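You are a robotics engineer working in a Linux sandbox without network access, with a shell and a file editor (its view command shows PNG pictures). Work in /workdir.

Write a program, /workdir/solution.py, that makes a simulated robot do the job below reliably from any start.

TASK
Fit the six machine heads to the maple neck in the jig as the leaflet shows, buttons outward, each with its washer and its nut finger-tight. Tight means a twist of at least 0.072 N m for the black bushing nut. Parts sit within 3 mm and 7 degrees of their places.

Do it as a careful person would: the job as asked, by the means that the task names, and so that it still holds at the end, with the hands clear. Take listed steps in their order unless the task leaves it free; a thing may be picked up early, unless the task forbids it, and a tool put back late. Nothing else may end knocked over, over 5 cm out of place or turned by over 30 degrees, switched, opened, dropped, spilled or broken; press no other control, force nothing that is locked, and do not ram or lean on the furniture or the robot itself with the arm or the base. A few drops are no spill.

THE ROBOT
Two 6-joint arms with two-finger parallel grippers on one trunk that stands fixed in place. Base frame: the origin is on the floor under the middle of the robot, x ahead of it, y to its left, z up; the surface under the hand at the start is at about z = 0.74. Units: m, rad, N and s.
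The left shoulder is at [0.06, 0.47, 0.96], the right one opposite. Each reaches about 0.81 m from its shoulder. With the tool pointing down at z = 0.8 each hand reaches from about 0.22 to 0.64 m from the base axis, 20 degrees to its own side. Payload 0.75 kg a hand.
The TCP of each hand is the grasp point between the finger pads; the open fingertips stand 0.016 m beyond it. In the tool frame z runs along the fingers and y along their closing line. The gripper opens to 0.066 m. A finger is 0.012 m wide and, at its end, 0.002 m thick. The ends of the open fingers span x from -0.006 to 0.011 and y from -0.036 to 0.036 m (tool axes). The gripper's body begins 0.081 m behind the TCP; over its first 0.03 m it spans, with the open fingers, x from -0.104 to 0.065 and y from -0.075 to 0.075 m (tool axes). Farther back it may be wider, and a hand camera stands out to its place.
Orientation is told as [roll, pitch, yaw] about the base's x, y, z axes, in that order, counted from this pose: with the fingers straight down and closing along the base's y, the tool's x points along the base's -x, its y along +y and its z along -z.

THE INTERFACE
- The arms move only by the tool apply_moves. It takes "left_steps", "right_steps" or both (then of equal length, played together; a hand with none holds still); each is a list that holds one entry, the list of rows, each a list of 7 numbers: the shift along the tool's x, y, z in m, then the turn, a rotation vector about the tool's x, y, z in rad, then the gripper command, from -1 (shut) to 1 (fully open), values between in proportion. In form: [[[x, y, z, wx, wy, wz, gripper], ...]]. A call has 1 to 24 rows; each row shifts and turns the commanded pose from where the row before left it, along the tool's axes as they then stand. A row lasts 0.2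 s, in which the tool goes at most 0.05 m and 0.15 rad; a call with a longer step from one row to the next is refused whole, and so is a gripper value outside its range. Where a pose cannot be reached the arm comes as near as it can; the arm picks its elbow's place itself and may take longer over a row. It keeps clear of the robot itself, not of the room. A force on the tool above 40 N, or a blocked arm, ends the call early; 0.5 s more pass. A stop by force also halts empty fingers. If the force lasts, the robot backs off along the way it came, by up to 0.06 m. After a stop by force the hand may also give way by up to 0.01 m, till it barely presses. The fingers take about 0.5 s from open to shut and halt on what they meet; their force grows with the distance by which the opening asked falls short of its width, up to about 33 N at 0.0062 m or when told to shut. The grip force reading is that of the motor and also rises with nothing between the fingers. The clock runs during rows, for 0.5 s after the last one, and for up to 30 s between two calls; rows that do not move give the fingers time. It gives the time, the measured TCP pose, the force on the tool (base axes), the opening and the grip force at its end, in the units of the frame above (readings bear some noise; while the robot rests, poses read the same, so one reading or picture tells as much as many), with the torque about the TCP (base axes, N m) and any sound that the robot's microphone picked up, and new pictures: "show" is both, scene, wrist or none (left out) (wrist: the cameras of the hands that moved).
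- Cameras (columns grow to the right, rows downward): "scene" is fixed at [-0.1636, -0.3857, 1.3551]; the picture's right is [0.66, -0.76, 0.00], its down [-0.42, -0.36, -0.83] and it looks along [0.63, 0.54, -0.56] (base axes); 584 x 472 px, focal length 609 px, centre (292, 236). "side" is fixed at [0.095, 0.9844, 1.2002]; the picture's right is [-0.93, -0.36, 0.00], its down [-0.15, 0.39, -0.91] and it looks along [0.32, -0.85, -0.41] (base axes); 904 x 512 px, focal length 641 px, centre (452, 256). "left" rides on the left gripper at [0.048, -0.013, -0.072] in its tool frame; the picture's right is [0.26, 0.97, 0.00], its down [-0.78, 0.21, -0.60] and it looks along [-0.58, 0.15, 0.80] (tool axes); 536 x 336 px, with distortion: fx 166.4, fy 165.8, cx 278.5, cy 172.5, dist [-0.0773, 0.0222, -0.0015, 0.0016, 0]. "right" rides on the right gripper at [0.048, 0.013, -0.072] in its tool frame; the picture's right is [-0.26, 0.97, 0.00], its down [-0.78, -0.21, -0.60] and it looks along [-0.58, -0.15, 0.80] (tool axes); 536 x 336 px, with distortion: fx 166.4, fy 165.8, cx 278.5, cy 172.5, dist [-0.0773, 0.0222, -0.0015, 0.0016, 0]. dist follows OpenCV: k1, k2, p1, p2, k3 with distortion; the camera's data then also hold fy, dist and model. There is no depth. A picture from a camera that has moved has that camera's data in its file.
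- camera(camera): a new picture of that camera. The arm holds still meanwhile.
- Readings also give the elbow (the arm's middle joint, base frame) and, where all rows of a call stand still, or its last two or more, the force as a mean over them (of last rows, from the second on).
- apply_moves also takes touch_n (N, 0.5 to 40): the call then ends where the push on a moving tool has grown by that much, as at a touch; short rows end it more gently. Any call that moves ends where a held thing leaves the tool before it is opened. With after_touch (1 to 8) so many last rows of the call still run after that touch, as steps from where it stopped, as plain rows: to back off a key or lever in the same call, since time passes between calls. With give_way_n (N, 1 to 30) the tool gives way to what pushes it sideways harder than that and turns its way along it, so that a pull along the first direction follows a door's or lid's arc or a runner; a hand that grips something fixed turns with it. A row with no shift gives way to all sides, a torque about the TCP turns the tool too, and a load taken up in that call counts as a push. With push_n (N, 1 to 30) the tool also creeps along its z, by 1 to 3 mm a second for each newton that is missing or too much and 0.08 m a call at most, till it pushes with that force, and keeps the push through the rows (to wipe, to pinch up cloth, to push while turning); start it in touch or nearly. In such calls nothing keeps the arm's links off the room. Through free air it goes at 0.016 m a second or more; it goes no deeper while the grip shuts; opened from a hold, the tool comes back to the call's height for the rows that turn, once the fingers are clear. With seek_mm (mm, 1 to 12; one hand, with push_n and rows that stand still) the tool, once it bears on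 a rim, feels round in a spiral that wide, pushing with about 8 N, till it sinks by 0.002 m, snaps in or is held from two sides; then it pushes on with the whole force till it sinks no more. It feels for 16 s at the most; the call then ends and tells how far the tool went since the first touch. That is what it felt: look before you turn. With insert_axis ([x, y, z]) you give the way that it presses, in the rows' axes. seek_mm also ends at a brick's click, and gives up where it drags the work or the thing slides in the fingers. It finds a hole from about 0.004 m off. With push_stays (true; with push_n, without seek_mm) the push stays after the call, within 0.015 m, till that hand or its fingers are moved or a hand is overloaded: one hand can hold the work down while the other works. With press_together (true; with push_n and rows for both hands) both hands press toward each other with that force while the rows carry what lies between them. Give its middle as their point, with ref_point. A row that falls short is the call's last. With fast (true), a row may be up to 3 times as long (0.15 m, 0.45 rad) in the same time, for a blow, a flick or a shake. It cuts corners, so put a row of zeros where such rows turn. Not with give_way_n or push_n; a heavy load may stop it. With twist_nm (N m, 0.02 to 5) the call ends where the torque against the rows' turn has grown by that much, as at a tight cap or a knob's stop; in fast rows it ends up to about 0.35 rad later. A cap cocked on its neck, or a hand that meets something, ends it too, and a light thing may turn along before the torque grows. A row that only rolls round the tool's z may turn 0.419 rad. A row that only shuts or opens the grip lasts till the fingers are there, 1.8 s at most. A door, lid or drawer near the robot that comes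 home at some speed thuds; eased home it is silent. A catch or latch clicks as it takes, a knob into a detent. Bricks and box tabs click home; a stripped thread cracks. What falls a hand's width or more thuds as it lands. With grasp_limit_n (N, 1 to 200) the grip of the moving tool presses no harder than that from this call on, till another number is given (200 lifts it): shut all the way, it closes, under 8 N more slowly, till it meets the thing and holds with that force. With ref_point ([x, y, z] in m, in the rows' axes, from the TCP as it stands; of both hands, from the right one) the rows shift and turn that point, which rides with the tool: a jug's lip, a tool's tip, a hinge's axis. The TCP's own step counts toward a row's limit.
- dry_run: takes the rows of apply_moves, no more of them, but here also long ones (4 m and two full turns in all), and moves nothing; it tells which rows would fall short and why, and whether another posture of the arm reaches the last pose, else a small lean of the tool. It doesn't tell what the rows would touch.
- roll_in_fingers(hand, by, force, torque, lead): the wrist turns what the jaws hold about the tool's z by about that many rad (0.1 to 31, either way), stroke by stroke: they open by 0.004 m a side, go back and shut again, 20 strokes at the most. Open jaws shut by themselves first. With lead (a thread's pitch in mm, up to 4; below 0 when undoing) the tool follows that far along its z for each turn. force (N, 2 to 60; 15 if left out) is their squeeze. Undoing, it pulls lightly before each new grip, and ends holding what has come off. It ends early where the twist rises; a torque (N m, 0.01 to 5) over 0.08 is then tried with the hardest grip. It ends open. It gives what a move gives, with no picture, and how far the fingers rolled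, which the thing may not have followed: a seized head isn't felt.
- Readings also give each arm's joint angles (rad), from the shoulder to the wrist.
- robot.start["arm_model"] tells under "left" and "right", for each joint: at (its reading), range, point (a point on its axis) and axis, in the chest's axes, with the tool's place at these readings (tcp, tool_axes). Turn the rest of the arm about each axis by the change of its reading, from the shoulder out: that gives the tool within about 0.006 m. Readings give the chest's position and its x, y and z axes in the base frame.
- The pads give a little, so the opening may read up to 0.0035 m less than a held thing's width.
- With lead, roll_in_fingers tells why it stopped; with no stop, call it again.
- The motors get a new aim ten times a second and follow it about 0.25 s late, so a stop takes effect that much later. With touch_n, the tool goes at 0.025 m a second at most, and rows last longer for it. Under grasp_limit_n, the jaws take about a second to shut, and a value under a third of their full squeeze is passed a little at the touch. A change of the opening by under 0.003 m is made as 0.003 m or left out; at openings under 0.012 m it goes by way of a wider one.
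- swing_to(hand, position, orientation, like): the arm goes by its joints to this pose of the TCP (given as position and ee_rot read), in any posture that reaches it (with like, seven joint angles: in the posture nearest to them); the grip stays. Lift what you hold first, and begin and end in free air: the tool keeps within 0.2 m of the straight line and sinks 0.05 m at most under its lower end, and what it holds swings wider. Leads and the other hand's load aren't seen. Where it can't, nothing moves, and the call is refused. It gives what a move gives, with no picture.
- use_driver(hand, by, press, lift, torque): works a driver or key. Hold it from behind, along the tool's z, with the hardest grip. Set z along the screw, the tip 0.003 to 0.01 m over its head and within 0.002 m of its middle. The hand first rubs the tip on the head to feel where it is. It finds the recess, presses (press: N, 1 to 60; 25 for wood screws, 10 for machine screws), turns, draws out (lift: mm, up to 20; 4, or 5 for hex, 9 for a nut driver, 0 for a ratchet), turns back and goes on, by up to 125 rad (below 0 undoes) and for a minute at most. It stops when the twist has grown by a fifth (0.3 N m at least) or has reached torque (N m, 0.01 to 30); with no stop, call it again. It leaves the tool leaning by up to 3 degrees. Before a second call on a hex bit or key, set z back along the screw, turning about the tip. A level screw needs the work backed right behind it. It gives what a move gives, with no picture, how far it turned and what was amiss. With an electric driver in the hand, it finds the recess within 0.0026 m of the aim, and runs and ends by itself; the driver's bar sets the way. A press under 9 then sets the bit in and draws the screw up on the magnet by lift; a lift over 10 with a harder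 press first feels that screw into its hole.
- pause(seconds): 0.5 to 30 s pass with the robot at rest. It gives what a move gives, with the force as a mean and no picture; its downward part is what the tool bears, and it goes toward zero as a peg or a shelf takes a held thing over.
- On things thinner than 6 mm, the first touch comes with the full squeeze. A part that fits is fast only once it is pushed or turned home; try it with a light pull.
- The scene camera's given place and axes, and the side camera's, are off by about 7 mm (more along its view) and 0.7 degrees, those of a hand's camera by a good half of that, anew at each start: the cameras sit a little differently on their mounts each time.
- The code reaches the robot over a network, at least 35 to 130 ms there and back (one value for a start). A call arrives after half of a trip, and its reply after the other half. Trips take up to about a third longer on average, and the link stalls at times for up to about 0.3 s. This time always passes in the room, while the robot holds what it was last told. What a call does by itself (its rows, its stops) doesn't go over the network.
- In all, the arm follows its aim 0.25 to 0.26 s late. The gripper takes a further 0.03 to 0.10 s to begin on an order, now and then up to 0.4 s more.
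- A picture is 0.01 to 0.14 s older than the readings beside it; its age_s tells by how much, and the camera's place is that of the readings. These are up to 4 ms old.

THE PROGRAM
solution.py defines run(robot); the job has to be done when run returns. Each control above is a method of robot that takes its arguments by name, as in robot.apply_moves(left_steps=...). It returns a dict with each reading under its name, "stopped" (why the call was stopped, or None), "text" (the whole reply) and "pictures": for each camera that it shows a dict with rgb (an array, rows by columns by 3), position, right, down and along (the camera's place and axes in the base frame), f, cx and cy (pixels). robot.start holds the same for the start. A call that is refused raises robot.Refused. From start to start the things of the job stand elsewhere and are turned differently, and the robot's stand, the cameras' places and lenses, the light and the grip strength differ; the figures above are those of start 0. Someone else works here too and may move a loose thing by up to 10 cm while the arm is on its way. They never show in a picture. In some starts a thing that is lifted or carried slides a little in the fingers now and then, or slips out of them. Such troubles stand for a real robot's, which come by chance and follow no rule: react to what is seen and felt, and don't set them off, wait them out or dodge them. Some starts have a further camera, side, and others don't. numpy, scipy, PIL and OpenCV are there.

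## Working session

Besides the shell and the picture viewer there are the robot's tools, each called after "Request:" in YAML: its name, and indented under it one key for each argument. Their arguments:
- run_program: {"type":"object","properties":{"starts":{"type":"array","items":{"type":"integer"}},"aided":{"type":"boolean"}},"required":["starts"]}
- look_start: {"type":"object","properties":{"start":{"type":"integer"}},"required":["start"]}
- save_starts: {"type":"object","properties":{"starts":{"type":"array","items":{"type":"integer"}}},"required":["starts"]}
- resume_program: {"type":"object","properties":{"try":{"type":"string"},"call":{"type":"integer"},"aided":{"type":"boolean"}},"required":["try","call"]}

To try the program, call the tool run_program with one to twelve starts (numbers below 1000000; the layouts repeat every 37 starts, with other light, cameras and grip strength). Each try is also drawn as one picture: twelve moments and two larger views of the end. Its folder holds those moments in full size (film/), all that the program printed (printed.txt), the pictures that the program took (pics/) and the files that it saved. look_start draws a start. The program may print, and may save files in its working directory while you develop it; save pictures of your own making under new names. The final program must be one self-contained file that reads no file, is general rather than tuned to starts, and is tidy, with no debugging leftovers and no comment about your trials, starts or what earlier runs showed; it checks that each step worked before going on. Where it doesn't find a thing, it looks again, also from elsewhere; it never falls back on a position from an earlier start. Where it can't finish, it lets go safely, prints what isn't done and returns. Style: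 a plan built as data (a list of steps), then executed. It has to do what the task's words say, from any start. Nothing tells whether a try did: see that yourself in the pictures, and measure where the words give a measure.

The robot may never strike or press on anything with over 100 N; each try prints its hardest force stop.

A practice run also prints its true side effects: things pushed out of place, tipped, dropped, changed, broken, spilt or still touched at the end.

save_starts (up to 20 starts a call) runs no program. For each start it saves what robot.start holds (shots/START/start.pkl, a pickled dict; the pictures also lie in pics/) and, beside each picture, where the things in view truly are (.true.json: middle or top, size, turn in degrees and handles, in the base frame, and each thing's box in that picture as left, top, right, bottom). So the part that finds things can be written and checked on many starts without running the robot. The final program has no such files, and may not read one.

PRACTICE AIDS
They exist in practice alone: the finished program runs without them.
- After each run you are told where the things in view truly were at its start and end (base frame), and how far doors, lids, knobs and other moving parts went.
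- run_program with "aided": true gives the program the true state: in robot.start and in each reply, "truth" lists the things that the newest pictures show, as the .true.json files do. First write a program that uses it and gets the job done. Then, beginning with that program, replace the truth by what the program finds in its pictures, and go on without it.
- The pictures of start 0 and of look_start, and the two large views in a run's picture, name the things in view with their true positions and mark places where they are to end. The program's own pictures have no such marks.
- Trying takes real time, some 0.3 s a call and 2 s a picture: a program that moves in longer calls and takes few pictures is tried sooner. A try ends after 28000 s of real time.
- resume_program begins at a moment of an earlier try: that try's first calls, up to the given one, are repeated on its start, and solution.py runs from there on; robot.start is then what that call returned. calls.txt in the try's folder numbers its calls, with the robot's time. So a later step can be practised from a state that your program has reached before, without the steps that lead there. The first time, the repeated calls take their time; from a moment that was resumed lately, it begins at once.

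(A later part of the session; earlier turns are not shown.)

```bash
cd /workdir; cat src/c_view.py; cat devtools.py
```

```text
# ------------------------------------------------------------------------------------------------ cameras

def finger_corners(width, side, length=0.025):
    """The corners of a finger's end piece, in the frame of the fingertips."""
    corners = []
    for back in (0.0, length):
        inner, outer = width / 2 + 0.095 * back, width / 2 + 1.65 * MM + 0.438 * back
        corners += [[x, side * y, -back] for y in (inner, outer) for x in (4.93 * MM + 0.203 * back, -4.93 * MM - 0.351 * back)]
    return np.array(corners)


def sample(image, pixels):
    if image.ndim == 3:
        return np.stack([sample(layer, pixels) for layer in np.moveaxis(image, -1, 0)], -1)
    return map_coordinates(image, [pixels[..., 1], pixels[..., 0]], order=1, cval=np.nan)


class View:
    """A picture from a hand's camera, with the pose from which it was taken."""

    def __init__(self, picture, arm):
        self.rgb = np.asarray(picture["rgb"])
        self.focal = np.array([picture["f"], picture.get("fy", picture["f"])])
        self.centre = np.array([picture["cx"], picture["cy"]]) - 0.5
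        self.dist = np.array(picture.get("dist", np.zeros(5)), float)
        self.arm, self.q, self.width = arm, arm.q.copy(), arm.width
        self.locate()

    def locate(self):
        self.pose = self.arm.camera_pose(self.q, self.arm.errors, self.arm.base)
        self.tips = self.arm.pose_at(self.q)

    def register(self):
        """Take the camera's pose from the plate, if it shows; gives the change of pose."""
        fit = fit_plate(self, self.pose, (4, 3, 2, 2))
        change = fit[0] @ inverse(self.pose) if fit else np.eye(4)
        self.pose, self.tips = change @ self.pose, change @ self.tips
        return change

    @property
    @functools.lru_cache(maxsize=6)
    def tones(self):
        """Channels in which black, white, bare metal and maple stand out from the bench; a mirror may have any colour."""
        colours = self.rgb + np.float32(12)
        red, green, blue = np.moveaxis(colours, -1, 0)
        return {"black": red + 2 * np.maximum(0, red - 1.12 * blue), "white": blue, "steel": blue / red, "maple": (red + green) / 2, "mirror": colours}

    def clear(self):
        """1 where the fingers are not in the way, else 0."""
        mask = np.ones(self.rgb.shape[:2], np.uint8)
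        for side in (-1, 1):
            shape = np.vstack([finger_corners(self.width, side, back) for back in (0.02, 0.045, 0.07)])
            cv2.fillConvexPoly(mask, cv2.convexHull(self.project(apply(self.tips, shape)).astype(np.int32)), 0)
        mask[int(0.8 * len(mask)):] = 0
        return cv2.erode(mask, np.ones((5, 5), np.uint8))

    def sees(self, points):
        ahead = (points - self.pose[:3, 3]) @ self.pose[:3, 2] > 0.02
        return ahead & (np.nan_to_num(sample(self.clear, self.project(points))) > 0.5)

    def project(self, points, pose=None):
        pose = self.pose if pose is None else pose
        local = (np.asarray(points, float) - pose[:3, 3]) @ pose[:3, :3]
        depth = np.maximum(local[..., 2], 1e-4)
        x, y = np.clip(local[..., 0] / depth, -9, 9), np.clip(local[..., 1] / depth, -9, 9)
        k1, k2, p1, p2, k3 = self.dist
        r2 = x * x + y * y
        scale = 1 + r2 * (k1 + r2 * (k2 + r2 * k3))
        bent = [x * scale + 2 * p1 * x * y + p2 * (r2 + 2 * x * x), y * scale + p1 * (r2 + 2 * y * y) + 2 * p2 * x * y]
        return np.clip(np.stack(bent, -1) * self.focal + self.centre, -5000, 5000)

    def from_above(self, image, xs, ys, height):
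        """`image` as it lies on a level plane; rows go with `xs` and columns with `ys`."""
        x, y = np.meshgrid(xs, ys, indexing="ij")
        pixels = self.project(np.stack([x, y, np.full_like(x, height)], -1)).astype(np.float32)
        return cv2.remap(image, pixels[..., 0], pixels[..., 1], cv2.INTER_LINEAR)

    def across(self, points, tangents, outward, pose=None):
        """Where edges of a model lie in the picture, and their outward normals there."""
        pixels = self.project(points, pose)
        way = self.project(points + 1e-4 * tangents, pose) - pixels
        normals = np.c_[way[:, 1], -way[:, 0]] / (np.linalg.norm(way, axis=1, keepdims=True) + 1e-12)
        return pixels, normals * np.sign(np.sum((self.project(points + 1e-4 * outward, pose) - pixels) * normals, 1))[:, None]


def edges(image, pixels, normals, span, sign=1):
    """Near each pixel, the steepest fall of `image` along its normal (`sign` -1: rise; 0: change of colour).

    Gives the places found, the values before and after them, and which of them are sound.
    """
    steps = np.arange(-span - 2, span + 2.01, 0.25)
    values = sample(image, pixels[:, None] + steps[None, :, None] * normals[:, None])
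    sound = np.isfinite(values).reshape(len(pixels), -1).all(1)
    values = np.nan_to_num(values)
    slope = gaussian_filter1d(values, 2.5, axis=1, order=1)
    fall = -sign * slope if sign else np.linalg.norm(slope, axis=-1)
    each, peak = np.arange(len(pixels)), fall[:, 8:-8].argmax(1) + 8
    before, top, after = fall[each, peak - 1], fall[each, peak], fall[each, peak + 1]
    offset = steps[peak] + 0.25 * np.clip(0.5 * (before - after) / np.minimum(before - 2 * top + after, -1e-9), -1, 1)
    sound &= (top >= before) & (top >= after) & (top > 0)
    return pixels + offset[:, None] * normals, values[each, peak - 7], values[each, peak + 7], sound


def refine(misses, start, prior, softness, rounds=3):
    """Robust Gauss-Newton. `prior` is (centre, spread) of the parameters; gives them and their information."""
    values, (centre, spread) = np.array(start, float), prior
    for _ in range(rounds):
        miss = misses(values)
        slopes = np.array([(misses(values + step) - miss) / 1e-6 for step in 1e-6 * np.eye(len(values))]).T
        weighted = slopes.T / (1 + (miss / softness) ** 2) / softness ** 2
        information = weighted @ slopes + np.diag(1 / np.square(spread))
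        values -= np.linalg.solve(information, weighted @ miss + (values - centre) / np.square(spread))
    return values, information


# ------------------------------------------------------------------------------- the plate and calibration

PLATE_SIZE, PLATE_TOP, POCKET_SIZE = np.array([0.090, 0.140]), 0.016, np.array([0.025, 0.021])
POCKETS = [np.array([x, y, 0.0]) for x in (0.024, -0.024) for y in (-0.042, 0.0, 0.042)]


def rectangle(centre, size, count, margin):
    """Points on the sides of a level rectangle, with their outward normals."""
    points, normals = [], []
    for axis, sign, share in itertools.product((0, 1), (-1, 1), np.linspace(-1, 1, count)):
        normal, offset = np.zeros(3), np.zeros(3)
        normal[axis], offset[1 - axis] = sign, share * (size[1 - axis] / 2 - margin)
        points.append(centre + offset + normal * size[axis] / 2)
        normals.append(normal)
    return np.array(points), np.array(normals)


def plate_edges():
    rim = rectangle(np.zeros(3), PLATE_SIZE, 24, 7 * MM)
    holes = [rectangle(pocket, POCKET_SIZE, 6, 3 * MM) for pocket in POCKETS]
    points = np.vstack([rim[0], *[hole[0] for hole in holes]]) + PLATE_TOP * UP
    return points, np.vstack([rim[1], *[-hole[1] for hole in holes]])


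def spot_plate(view, xs, ys):
    """Search the stretch of bench `xs` by `ys` for the plate; gives the match's score and the plate's frame."""
    step = xs[1] - xs[0]
    flat = view.from_above(view.tones["white"] / np.percentile(view.tones["white"], 99.5), xs, ys, PLATE_TOP)
    flat = np.maximum(flat, 0.3).astype(np.float32) + np.indices(flat.shape).sum(0).astype(np.float32) % 2 * 0.02
    rows, columns = int(0.056 / step), int(0.08 / step)
    grid = np.stack(np.meshgrid(np.arange(-rows, rows + 1), np.arange(-columns, columns + 1), indexing="ij"), -1) * step
    best = (0.0, None)
    for yaw, scale in itertools.product(np.arange(-12, 13, 4) * DEG, (0.93, 1.0, 1.07)):
        local = grid @ rot_z(yaw)[:2, :2] / scale
        white = (np.abs(local) < PLATE_SIZE / 2).all(-1)
        for pocket in POCKETS:
            white &= ~(np.abs(local - pocket[:2]) < POCKET_SIZE / 2).all(-1)
        pattern = cv2.GaussianBlur(white.astype(np.float32), (0, 0), 2 * MM / step)
        _, score, _, (j, i) = cv2.minMaxLoc(cv2.matchTemplate(flat, pattern, cv2.TM_CCOEFF_NORMED))
        if score > best[0]:
            best = (score, frame([xs[i + rows], ys[j + columns], 0], rot_z(yaw)))
    return best


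def fit_plate(view, pose, spans=(6, 4, 3, 2, 2)):
    """The camera's pose from the plate's edges, with its information matrix; None if too few edges fit."""
    points, outward = plate_edges()
    for span in spans:
        pixels, normals = view.across(points, np.cross(outward, UP), outward, pose)
        found, inside, outside, sound = edges(view.tones["white"] - 12, pixels, normals, span)
        white = np.percentile(inside, 80)
        sound &= (inside > 0.7 * white) & (outside < 0.7 * inside) & (outside > 0.15 * white)
        if sound.sum() < 50:
            return None

        def misses(x):
            return np.sum((view.project(points[sound], pose @ twist(x)) - found[sound]) * normals[sound], 1) + x[6]

        spread = np.r_[[0.02] * 3, [0.01 * (7 - span)] * 3, 0.3]
        change, information = refine(misses, np.zeros(7), (np.zeros(7), spread), span / 5)
        agreeing = np.sum(np.abs(misses(change)) < 0.4)
        pose = pose @ twist(change)
    if agreeing < max(50, 0.7 * sound.sum()):
        return None
    return pose, np.linalg.inv(np.linalg.inv(information)[:6, :6] + np.diag(np.r_[[0.15 * MM] * 3, [1e-3] * 3] ** 2))


def fit_fingers(views):
    """The camera's place on the hand, from the outline of the fingers, with its information matrix."""
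    arm = views[0].arm
    mount, values = inverse(TCP_TO_TIPS) @ arm.mount, np.r_[arm.errors[6:12], 0]
    for span in (4, 3, 2, 2):
        pose, outlines = mount @ twist(values), []
        for view, side in itertools.product(views, (-1, 1)):
            corners = finger_corners(view.width, side)
            hull = cv2.convexHull(view.project(corners, pose).astype(np.float32), returnPoints=False).ravel()
            for i, j in zip(hull, np.roll(hull, -1)):
                if min(i, j) < 4:
                    points = np.linspace(corners[i], corners[j], 14)[1:-1]
                    tangents = np.tile(unit(corners[j] - corners[i]), (12, 1))
                    pixels, normals = view.across(points, tangents, points - corners.mean(0), pose)
                    found, inside, outside, sound = edges(view.rgb.max(2).astype(np.float32), pixels, normals, span, -1)
                    sound &= (inside < 85) & (outside - inside > 45)
                    outlines.append((points[sound], found[sound], normals[sound]))
        points, found, normals = map(np.vstack, zip(*outlines))

        def misses(x):
            return np.sum((views[0].project(points, mount @ twist(x)) - found) * normals, 1) + x[6]

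        values, information = refine(misses, values, (np.zeros(7), np.r_[[0.01] * 3, [0.02] * 3, 0.1]), span / 5)
    spread = np.linalg.inv(information)[:6, :6] + np.diag(np.r_[[0.15 * MM] * 3, [2e-3] * 3] ** 2)
    return values[:6], np.linalg.inv(spread)


ERROR_SPREAD = np.r_[[0.015] * 3, [0.04] * 3, [6 * MM] * 3, [0.008] * 3, [0.7 * MM] * 3, [0.006, 0.006, 0.001]]


def calibrate(arms, sightings, mounts):
    """Fit the jig's place and both arms' errors to the `sightings` of the plate and the `mounts` seen."""
    roots = [np.linalg.cholesky(information).T for _, _, information in sightings]

    def unpack(x):
        return inverse(frame(x[:3], rot_z(x[3]))), {arm: x[4 + 18 * i:22 + 18 * i] for i, arm in enumerate(arms)}

    def misses(x):
        base, errors = unpack(x)
        parts = [root @ untwist(inverse(pose) @ view.arm.camera_pose(view.q, errors[view.arm], base))
                 for root, (view, pose, _) in zip(roots, sightings)]
        parts += [np.linalg.cholesky(information).T @ (errors[arm][6:12] - mount) for arm, (mount, information) in mounts.items()]
        return np.concatenate([*parts, *[errors[arm] / ERROR_SPREAD for arm in arms], [(x[2] - BENCH_Z) / (2 * MM)]])

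    jig = inverse(arms[0].base)
    start = np.concatenate([jig[:3, 3], [heading_of(jig[:, 0])], *[arm.errors for arm in arms]])
    for softness in (30.0, 3.0):
        start, _ = refine(misses, start, (start, np.ones(len(start))), softness)
    base, errors = unpack(start)
    for arm in arms:
        arm.base, arm.errors = base, errors[arm]


from scipy.optimize import least_squares
import pickle, time, os, sys, traceback
np.set_printoptions(precision=1, suppress=True, linewidth=200)
class FakeRobot:
    def __init__(self, start): self.start = start
def mm(v): return np.round(np.asarray(v) * 1000, 1).tolist()
def dump_view(v): return dict(rgb=v.rgb.astype(np.uint8), focal=v.focal, centre=v.centre, dist=v.dist, side=v.arm.side, q=v.q, width=v.width, pose=v.pose, tips=v.tips)
def load_view(d, arms=None):
    v = View.__new__(View); v.__dict__.update(d); v.arm = arms[d['side']] if arms else None; return v
class Recorder:
    """wraps the robot, logs every call and reply"""
    def __init__(self, robot):
        self._r, self.start, self.Refused, self.n, self.last = robot, robot.start, robot.Refused, 0, robot.start
        self._f = open('log.pkl', 'wb'); pickle.dump(('start', {}, dict(robot.start)), self._f)
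    def __getattr__(self, name):
        def call(**kw):
            r = getattr(self._r, name)(**kw); self.n += 1; self.last = r
            pickle.dump((name, kw, dict(r)), self._f); self._f.flush(); return r
        return call
def read_log(path):
    out = []
    with open(path + '/log.pkl', 'rb') as f:
        while True:
            try: out.append(pickle.load(f))
            except EOFError: return out
class Replay:
    class Refused(Exception): pass
    def __init__(self, path):
        self.log = read_log(path); self.last = self.start = self.log[0][2]; self.n = 0
    def __getattr__(self, name):
        def call(**kw):
            self.n += 1
            if self.n >= len(self.log): raise SystemExit('end of log')
            assert self.log[self.n][0] == name, (self.n, name)
            self.last = self.log[self.n][2]; return self.last
        return call
def things(reply):
    T = reply['truth']; return T['things'] if isinstance(T, dict) else T
def dev_cell(robot, cal='/workdir/v/cal0.pkl'):
    c = Cell(robot)
    for a, (e, b) in zip(c.arms, pickle.load(open(cal, 'rb'))): a.errors, a.base = e, b
    return c
def true_of(c, T, word, near):
    t = min((t for t in T if word in t['name']), key=lambda t: np.hypot(*(np.array(t['centre'][:2]) - near)))
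    return apply(c.arms[0].base, np.array(t['centre']) + [.0007, .0015, .0008]), t['yaw'] * DEG
ROBOT=[None]
def log(*a): print(f"[{getattr(ROBOT[0],'n',0)}]",*a)
def record(robot):
    if not isinstance(robot,Replay): robot=Recorder(robot)
    ROBOT[0]=robot; return robot
def save_state(job,name,quiet=False):
    d=dict(cal=[(a.errors,a.base,a.lead,a.opening) for a in job.arms],loose=[(p.kind.name,p.pose,p.floor) for p in job.loose],fitted={k:p.pose for k,p in job.fitted.items()},neck=job.neck and job.neck.pose,parked=[a.side for a in job.parked],model=job.robot.start['arm_model'],n=ROBOT[0].n)
    pickle.dump(d,open(name+".pkl","wb"));quiet or log("saved",name)
def load_state(robot,path):
    d=pickle.load(open(path,'rb'));robot.start.setdefault('arm_model',d['model']);job=Job(robot);K={k.name:k for k in(HEAD,WASHER,NUT)}
    for a,c in zip(job.arms,d['cal']):a.errors,a.base,a.lead,a.opening=c
    job.loose=[Part(K[k],p,0,*f) for k,p,*f in d["loose"]];job.fitted={k:Part(K[k[0]],p) for k,p in d['fitted'].items()};job.neck=None if d['neck'] is None else Part(NECK,d['neck']);job.parked={a for a in job.arms if a.side in d['parked']}
    return job
def run_views(path,state):
    L=read_log(path);d=pickle.load(open(state,'rb'));R=FakeRobot(L[0][2]);R.start.setdefault('arm_model',d['model']);arms={};V={}
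    for s,c in zip(('left','right'),d['cal']):
        a=Arm(R,s);a.errors,a.base=c[:2];arms[s]=a
    for n,(name,kw,r) in enumerate(L):
        if n and r.get('pictures') and 'left_position' in r:
            for s in r['pictures']:
                if s in arms: arms[s].read(r);V[n]=View(r['pictures'][s],arms[s])
    return V,L
def draw(view,parts,centre=None,half=40,scale=5,hidden_by=(),trace=None):
    c=view.project(parts[0].place if centre is None else centre).round().astype(int)
    pad=cv2.copyMakeBorder(view.rgb.astype(np.uint8),half*3,half*3,half*3,half*3,cv2.BORDER_CONSTANT);x0,y0=np.clip(c,-half,[536+half,336+half])+half*2
    im=cv2.resize(pad[y0:y0+2*half,x0:x0+2*half],None,fx=scale,fy=scale,interpolation=cv2.INTER_CUBIC)
    for part,col in zip(parts,[(255,0,0),(0,255,0),(0,0,255),(255,0,255),(0,255,255),(255,255,0)]*3):
        for _,_,px,_ in (trace or outlines)(view,part.kind.pieces,part.pose,hidden_by):
            for p in px: cv2.circle(im,tuple(np.round((p-c+half+.5)*scale-.5).astype(int).tolist()),1,col,-1)
    return im
def tru(arm,word,near,r=None,off=(.0007,.0045,.0003)):
    r=r or arm.reply
    try:T=[t for t in things(r) if word in t['name']]
    except Exception: return None
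    if not T:return None
    t=min(T,key=lambda t:np.linalg.norm(apply(arm.base,np.array(t['centre'])+off)-near))
    return mm(apply(arm.base,np.array(t['centre'])+off)),t['yaw'],t['tilt']

def dump_views(views):
    try:
        n=getattr(ROBOT[0],'n',0)
        if isinstance(ROBOT[0],Recorder): pickle.dump([dump_view(v) for v in views],open(f'views{n}.pkl','wb'))
    except Exception as e: print('dump',e)
```

```bash
cd /workdir; cat src/d_parts.py src/d_partsneck.py
```

```text
# ------------------------------------------------------------------------------------------ the small parts

Piece = namedtuple("Piece", "corners tone hole", defaults=(None, False))
Kind = namedtuple("Kind", "name pieces period radius height")
SIGN = {"black": -1, "white": 1, "steel": 1, "maple": 1, "mirror": 0}


def prism(outline, *heights):
    return np.array([[x, y, z] for z in heights for x, y in outline]) * MM


def ring(radius, count=16):
    return [radius * along(angle)[:2] for angle in np.arange(count) * 2 * np.pi / count]


def rounded(x0, x1, half, radius):
    return [[(x0 + x1) / 2 + np.sign(x) * ((x1 - x0) / 2 - radius) + x, np.sign(y) * (half - radius) + y]
            for x, y in np.array(ring(radius, 12)) @ rot_z(15 * DEG)[:2, :2]]


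def head_pieces(sunk=0.4, metal="steel"):
    return [Piece(prism(rounded(-10, 14, 10, 2.5), sunk, 11.8), "black"),
            Piece(prism(rounded(26.6, 42, 10.7, 7), 7.5, 9.9), "white"),
            Piece(prism([[14, -2], [14, 2], [27, -2], [27, 2]], 6.7, 10.7)),
            Piece(prism(ring(4.5), 12, 35.5), metal),
            Piece(prism(ring(3.0), 35.5, 46.5))]


BUTTON = np.array([34.3, 0, 8.7]) * MM
HEAD = Kind("machine head", head_pieces(), 2 * np.pi, 17 * MM, 47 * MM)
HEAD_ON_PLATE, HEAD_IN_POCKET = (HEAD._replace(pieces=head_pieces(sunk, None)) for sunk in (0.4, 3.9))
EMPTY_POCKET = Kind("pocket", [Piece(prism([[x, y] for x in (-10.5, 14.5) for y in (-10.5, 10.5)], 4), "black")], np.pi, 16 * MM, 0.0)
WASHER = Kind("washer", [Piece(prism(ring(8.7, 30), 1.8), "mirror"), Piece(prism(ring(4.9, 20), 1.8), "mirror", True)], 0, 9 * MM, 2 * MM)
NUT = Kind("nut", [Piece(prism(ring(8.08, 6), 0, 7), "black")], np.pi / 3, 8.1 * MM, 7 * MM)
HINT_HEIGHTS = {HEAD.name: 8 * MM, WASHER.name: 1 * MM, NUT.name: 3.5 * MM}
RAIL_TOP, WASHER_SEAT = 8 * MM, 38 * MM
FLOORS = (0.0, RAIL_TOP, PLATE_TOP, WASHER_SEAT)


@dataclass(eq=False)
class Part:
    """A part's frame has its origin on its axis and underside; a head's x points to its button."""
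    kind: Kind
    pose: np.ndarray
    quality: float = 0.0
    floor: float = 0.0              # the height of what it lies on

    @property
    def place(self):
        return self.pose[:3, 3]

    @property
    def yaw(self):
        return heading_of(self.pose[:, 0])

    @property
    def leans(self):
        return self.pose[2, 2] < np.cos(15 * DEG)


def outlines(view, pieces, pose, hidden_by=()):
    """For each piece with a tone: the points of its visible silhouette, their pixels and the normals there."""
    corners = [apply(pose, piece.corners) for piece in pieces] + list(hidden_by)
    flat = [view.project(points) for points in corners]
    hulls = [cv2.convexHull(pixels.astype(np.float32), returnPoints=False).ravel() for pixels in flat]
    covers = [pixels[hull].astype(np.float32) for pixels, hull in zip(flat, hulls)]
    hollow = [piece.hole for piece in pieces] + [False] * len(hidden_by)
    for index, piece in enumerate(pieces):
        if piece.tone is None:
            continue
        hull = hulls[index]
        sides = flat[index][np.roll(hull, -1)] - flat[index][hull]
        ends = np.r_[0, np.cumsum(np.linalg.norm(sides, axis=1) + 1e-9)]
        spots = np.linspace(0, ends[-1], int(np.clip(ends[-1] / 2, 12, 60)), endpoint=False)
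        side = np.searchsorted(ends, spots, "right") - 1
        share = ((spots - ends[side]) / np.diff(ends)[side])[:, None]
        points = piece.corners[hull][side] * (1 - share) + piece.corners[np.roll(hull, -1)][side] * share
        normals = unit(np.c_[sides[side, 1], -sides[side, 0]] + 1e-12) * (-1 if piece.hole else 1)
        pixels, shown = view.project(apply(pose, points)), view.sees(apply(pose, points))
        for other, cover in enumerate(covers):
            if other != index and not hollow[other] and not (piece.hole and other < len(pieces)):
                shown &= np.array([cv2.pointPolygonTest(cover, pixel, True) for pixel in pixels.tolist()]) < -1.5
        if shown.any():
            yield piece.tone, points[shown], pixels[shown], normals[shown]


def contrast(tone, inside, outside):
    if not SIGN[tone]:
        return np.nan_to_num(np.linalg.norm((inside - outside) / (inside + outside + 1e-9), axis=-1))
    return np.nan_to_num(SIGN[tone] * (inside - outside) / (inside + outside + 1e-9))


def seek(view, part, radius, yaws=(0.0,), hidden_by=()):
    """Slide and turn the part's silhouette over the picture; gives the best contrast and the pose for it."""
    steps = np.arange(-radius, radius + 1e-9, max(MM, radius / 12))
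    shifts = np.array([[x, y, 0] for x in steps for y in steps if np.hypot(x, y) <= radius + 1e-9])
    slides = (view.project(part.place + shifts) - view.project(part.place))[:, None]
    best = (-1.0, part.pose)
    for yaw in yaws:
        pose, scores = frame(part.place, rot_z(yaw) @ part.pose[:3, :3]), []
        for tone, _, pixels, normals in outlines(view, part.kind.pieces, pose, hidden_by):
            inside, outside = (sample(view.tones[tone], pixels + way * normals + slides) for way in (-1.3, 1.8))
            scores.append(np.tanh(contrast(tone, inside, outside) / 0.2))
        if scores:
            score = np.hstack(scores).sum(1) / max(12, sum(each.shape[1] for each in scores))
            best = max(best, (score.max(), shifted(pose, shifts[score.argmax()])), key=lambda each: each[0])
    return best


ON_BENCH = np.r_[5 * MM, 5 * MM, 0.5 * MM, 0.002, 0.002, 0.2]
SURE = 0.75                 # the share of a silhouette that has to fit


def fit_part(views, part, spread, spans=(3, 2, 1.5, 1), hidden_by=(), axes=np.eye(3), trace=outlines):
    """The part's pose from its silhouettes. `spread` is the doubt of each shift and turn along `axes`."""
    def posed(x):
        return frame(part.place + axes @ x[:3], rot(axes @ x[3:6]) @ part.pose[:3, :3])

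    values, spread = np.zeros(6 + len(SIGN)), np.r_[spread, [0.25] * len(SIGN)]
    for span in spans:
        marks, expected = [], 0
        for view in views:
            for tone, points, pixels, normals in trace(view, part.kind.pieces, posed(values), hidden_by):
                found, inside, outside, sound = edges(view.tones[tone], pixels, normals, span, SIGN[tone])
                sound &= contrast(tone, inside, outside) > 0.07
                marks.append((view, points[sound], found[sound], normals[sound], 6 + list(SIGN).index(tone)))
                expected += len(points)
        if sum(len(mark[1]) for mark in marks) < 8:
            return Part(part.kind, part.pose, 0.0, part.floor)

        def misses(x):
            pose = posed(x)
            return np.concatenate([np.sum((view.project(apply(pose, points)) - found) * normals, 1) + x[bias]
                                   for view, points, found, normals, bias in marks])

        values, _ = refine(misses, values, (0 * values, spread), max(0.5, span / 3), rounds=2)
    return Part(part.kind, posed(values), np.sum(np.abs(misses(values)) < 0.7) / max(expected, 14), part.floor)


def hints(view, xs, ys, keen):
    """Spots in the stretch of bench `xs` by `ys` that look like a nut, a washer or a head's button."""
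    step, ys = xs[1] - xs[0], ys[np.abs(ys - view.pose[1, 3]) < 0.28]
    if len(ys) < 20:
        return
    grid = np.stack(np.meshgrid(xs, ys, [0.0], indexing="ij"), -1)[:, :, 0]
    rays = grid - view.pose[:3, 3]
    usable = (view.from_above(view.clear, xs, ys, 0.0) > 0) & (unit(rays)[..., 2] < -0.55) & (np.linalg.norm(rays, axis=-1) < 0.33)
    usable = cv2.erode((usable & (rays @ view.pose[:3, 2] > 0.02)).astype(np.uint8), np.ones((17, 17), np.uint8))

    def around(tone, height, radius):
        flat = cv2.GaussianBlur(view.from_above(view.tones[tone], xs, ys, height * MM), (0, 0), 0.7 * MM / step)
        return np.array([np.roll(flat, np.round(offset * MM / step).astype(int), (0, 1)) for offset in ring(radius, 12)])

    def standing_out(tone, inside, outside):
        return np.sort(contrast(tone, inside, outside), 0)[slice(4, 10) if keen else slice(2, 7)].mean(0)

    metal, surround = around("steel", 1, 7), around("steel", 4, 13)
    wood = np.median(surround, 0) < 0.87
    colourless = contrast("steel", around("steel", 8, 4.5).mean(0), np.median(surround, 0)) > 0.06
    for kind, least, score in [(NUT, 0.2, standing_out("black", around("black", 3.5, 5.5), around("black", 3.5, 13))),
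                               (WASHER, 0.06, standing_out("steel", metal, np.maximum(surround, around("steel", 1, 1)))),
                               (HEAD, 0.18, standing_out("white", around("white", 8, 4.5), around("white", 8, 15)) * colourless)]:
        score = score * usable * wood
        for i, j in np.argwhere((score > least) & (score == cv2.dilate(score, np.ones((13, 13), np.uint8)))):
            yield score[i, j], kind, np.array([xs[i], ys[j], 0.0])


def good_views(views, place, count=3):
    """The views that have `place` close by, from above and clear of the fingers."""
    def merit(view):
        ray = view.pose[:3, 3] - place
        return ray[2] / (ray @ ray)
    around = place + prism(ring(11, 6), 4)
    return sorted((view for view in views if view.sees(around).all() and merit(view) > 1.6), key=merit, reverse=True)[:count]


def sight_line(view, point, height):
    """The places, one on each level that parts may lie on, over which the line of sight to `point` passes at `height`."""
    ray = view.pose[:3, 3] - point
    return [point + ray * (floor + height - point[2]) / ray[2] - height * UP for floor in FLOORS]


def confirm(views, part, spread):
    """Fit the part to all views; its quality is that in the two views that show it best, each allowed its own small error."""
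    part = fit_part(views, part, spread)
    qualities = sorted(fit_part([view], part, np.r_[[MM] * 3, [0.02] * 3], (2, 1.5, 1)).quality for view in views)
    return Part(part.kind, part.pose, np.mean(qualities[-2:]), part.floor)


def best_of(guesses, spread, radius):
    """The best fit from the most promising `guesses`, each of which is a part with the views that show it."""
    sought = sorted(((*seek(views[0], part, radius), views, part) for views, part in guesses), key=lambda each: -each[0])
    parts = [confirm(views, Part(part.kind, pose, floor=part.floor), spread) for score, pose, views, part in sought[:1 + len(guesses) // 12] if score > 0.3]
    return max(parts, key=lambda part: part.quality, default=Part(WASHER, np.eye(4)))


def identify(views, kind, place):
    """The part of this kind, standing upright, that best explains the hint at `place`."""
    if kind is HEAD:
        guesses = [frame(place - rot_z(yaw) @ (BUTTON * [1, 0, 0]), rot_z(yaw)) for yaw in np.arange(0, 360, 10) * DEG]
    else:
        guesses = [frame(place, rot_z(yaw)) for yaw in ((0.0, 0.35, 0.7) if kind is NUT else (0.0,))]
    return best_of([(views, Part(kind, pose, floor=place[2])) for pose in guesses], ON_BENCH * [1, 1, 3, 1, 1, 1], 4 * MM)


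def leaning_washer(views, place):
    """The washer that best fits near `place` with its rim on the ground and its back against something."""
    def facing(pose):
        return [view for view in views if unit(view.pose[:3, 3] - place) @ pose[:3, 2] > 0.45]

    poses = [frame(place + 8.7 * MM * np.sin(angle) * UP, rot(angle * along(way))) for angle in np.radians([20, 35, 50, 65]) for way in np.arange(12) * np.pi / 6]
    guesses = [(facing(pose)[:3], Part(WASHER, pose, floor=place[2])) for pose in poses if len(facing(pose)) > 1]
    part = best_of(guesses, np.r_[4 * MM, 4 * MM, 1.5 * MM, 0.2, 0.2, 0.01], 6 * MM)
    grounded = abs(apply(part.pose, WASHER.pieces[0].corners * [1, 1, 0])[:, 2].min() - place[2]) < 2.5 * MM
    return part if grounded and len(facing(part.pose)) > 1 else Part(WASHER, part.pose)


def find_parts(views, xs, ys, ground, keen):
    """All heads, washers and nuts that the views show in the stretch of bench `xs` by `ys`; a `keen` search follows fainter hints."""
    def untried(what, place, count=3):
        fresh = not any(what == other and np.linalg.norm(place - known) < 6 * MM for other, known in tried)
        tried.extend([(what, place)] * fresh)
        return good_views(views, place, count) if fresh else []

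    tried, parts = [], []
    found = sorted(((*hint, view) for view in views for hint in hints(view, xs, ys, keen)), key=lambda hint: -hint[0])
    for _, kind, spot, view in found:
        for place in sight_line(view, spot + HINT_HEIGHTS[kind.name] * UP, HINT_HEIGHTS[kind.name]):
            if ground.bears(place) and (seen_by := untried(kind.name, place)):
                parts.append(identify(seen_by, kind, place))
    for _, kind, spot, view in found:
        for place in sight_line(view, spot + MM * UP, 6 * MM) if kind is WASHER else []:
            taken = any(part.quality > 0.9 and covers(part, place) for part in parts)
            if ground.props(place) and not taken and (seen_by := untried("leaning", place, 6)):
                parts.append(leaning_washer(seen_by, place))
    return distinct(part for part in parts if part.quality > SURE)


def covers(part, place):
    spots = [(part.place, 0.8 * part.kind.radius)] + [(apply(part.pose, BUTTON), 8 * MM)] * (part.kind is HEAD)
    return any(np.hypot(*(place - spot)[:2]) < radius + 4 * MM for spot, radius in spots)


def distinct(parts):
    """The best of each group of sightings that lay claim to the same place."""
    kept = []
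    for part in sorted(parts, key=lambda part: (part.kind is not HEAD, 0.05 * part.leans - part.quality)):
        if not any(covers(other, part.place) or other.kind is part.kind is HEAD and covers(other, apply(part.pose, BUTTON)) for other in kept):
            kept.append(part)
    return kept


# ------------------------------------------------------------------------------------------------ the neck

HEADSTOCK = np.array([[-21.5, 103], [-24, 82], [-37, 62], [-36.5, -70], [-12, -92], [36.5, -78], [37, 62], [24, 82], [21.5, 103]])
FRETBOARD = np.array([[-27.5, 570], [-21, 106], [21, 106], [27.5, 570]])
DOTS = np.array([[0, 753 - 648 * 1.0297 / 2 ** (fret / 12)] for fret in (3, 5, 7, 9, 15, 17, 19)])
HOLES = np.array([[x, y] for x in (22, -22) for y in (-42, 0, 42)])
HEADSTOCK_TOP, FRETBOARD_TOP = 14 * MM, 26 * MM
NECK = Kind("neck", [Piece(prism(HEADSTOCK[2:7], 0, 14)), Piece(prism(HEADSTOCK[[0, 1, 2, 6, 7, 8]], 0, 14))]
            + [Piece(prism([[x, y + more] for x in (-27, 27) for more in (0, 47.2)], 0, 28)) for y in np.arange(99, 560, 47.2)], 2 * np.pi, 0.33, 28 * MM)


def border(corners, spacing):
    """Points along a polygon that runs counter-clockwise, with their outward normals."""
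    points, normals = [], []
    for a, b in zip(corners, corners[1:]):
        count = max(1, int(np.linalg.norm(b - a) / spacing))
        points += [a + (b - a) * share for share in (np.arange(count) + 0.5) / count]
        normals += [unit(np.array([b[1] - a[1], a[0] - b[0], 0]))] * count
    return prism(points, 0), np.array(normals)


@functools.cache
def neck_edges():
    def circles(centres, radius, way):
        points = prism([centre + offset for centre in centres for offset in ring(radius, 12)], 0)
        return points, np.tile(prism(ring(way / MM, 12), 0), (len(centres), 1))

    return [("maple", HEADSTOCK_TOP, HEADSTOCK_TOP, *circles(HOLES, 5.0, -1)),
            ("white", FRETBOARD_TOP, FRETBOARD_TOP, *circles(DOTS, 3.0, 1)),
            ("mirror", HEADSTOCK_TOP, HEADSTOCK_TOP, *border(HEADSTOCK[1:8], 6)),
            ("black", FRETBOARD_TOP, FRETBOARD_TOP - 6 * MM, *border(FRETBOARD[[2, 3, 0, 1]], 9))]


def neck_outlines(view, _, pose, hidden_by=(), reach=1.0):
    """Like `outlines`, up to `reach` along the neck. On the posts, its holes and the fretboard's sides do not show."""
    threaded = np.hypot(*pose[:2, 3]) < 0.02 and pose[2, 3] + HEADSTOCK_TOP < POST_TOP + 2 * MM
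    for tone, top, bottom, points, outward in neck_edges()[slice(1, 3) if threaded else slice(4)]:
        outward, rays = outward @ pose[:3, :3].T, view.pose[:3, 3] - apply(pose, points)
        points = points + np.where(np.sum(outward * rays, 1) > 0, bottom, top)[:, None] * UP
        shown = view.sees(apply(pose, points)) & (points[:, 1] < reach) & (rays[:, 2] / np.sum(rays ** 2, 1) > 1.6)
        if shown.any():
            yield tone, points[shown], *view.across(apply(pose, points[shown]), np.cross(outward[shown], pose[:3, 2]), outward[shown])


def headstock_pattern(local):
    """How bright the headstock, its holes and the fretboard's start look at these places."""
    x, y = local[..., 0] / MM, local[..., 1] / MM + 20
    near, far = (np.interp(y, *HEADSTOCK[side].T[::-1]) for side in (slice(4, None, -1), slice(4, None)))
    holes = np.min([np.hypot(x - a, y - b) for a, b in HOLES], 0) < 5
    return np.where((x > near) & (x < far) & (y < 105), np.where(holes, -0.5, 1.0), 0.0) - ((np.abs(x) < 22) & (y >= 105))


def spot_neck(views, xs, ys):
    """Search the stretch of bench `xs` by `ys` for the headstock; gives the best match's score and the neck's pose."""
    step, best = xs[1] - xs[0], (0.0, None)
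    rows, columns = int(0.06 / step), int(0.125 / step)
    grid = np.stack(np.meshgrid(np.arange(-rows, rows + 1), np.arange(-columns, columns + 1), indexing="ij"), -1) * step
    flats = [np.where(view.from_above(view.clear, xs, ys, HEADSTOCK_TOP), np.log(view.from_above(view.tones["maple"], xs, ys, HEADSTOCK_TOP) + 1), np.nan)
             for view in views]
    flats = [np.nan_to_num(flat, nan=np.nanmedian(flat)).astype(np.float32) for flat in flats if np.isfinite(flat).mean() > 0.1]
    for yaw in np.arange(-30, 31, 3) * DEG:
        pattern = cv2.GaussianBlur(headstock_pattern(grid @ rot_z(yaw)[:2, :2]).astype(np.float32), (0, 0), 1.5 * MM / step)
        for flat in flats:
            _, score, _, (j, i) = cv2.minMaxLoc(cv2.matchTemplate(flat + np.indices(flat.shape).sum(0).astype(np.float32) % 2 * 0.05, pattern, cv2.TM_CCOEFF_NORMED))
            if score > best[0]:
                best = (score, frame([xs[i + rows], ys[j + columns], 0], rot_z(yaw)) @ frame([0, -20 * MM, 0]))
    return best


def fit_neck(views, pose, spread):
    """The neck's pose from its edges, working outward from the headstock."""
    for reach, spans in ((0.15, (4, 3)), (0.3, (4, 3)), (1.0, (4, 3, 2, 1.5))):
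        neck = fit_part(views, Part(NECK, pose), spread, spans, axes=pose[:3, :3], trace=functools.partial(neck_outlines, reach=reach))
        pose = neck.pose
    return neck


NECK_TIP, NECK_BALANCE, NECK_WEIGHT = -0.092, 0.265, 6.3


def lying(point, toward, at=0.0):
    """The neck's pose with its underside running from `point`, which lies `at` along it, toward `toward`."""
    length = unit(np.subtract(toward, point))
    width = unit(np.cross(length, UP))
    return frame(point - at * length, np.array([width, length, np.cross(width, length)]).T)
```

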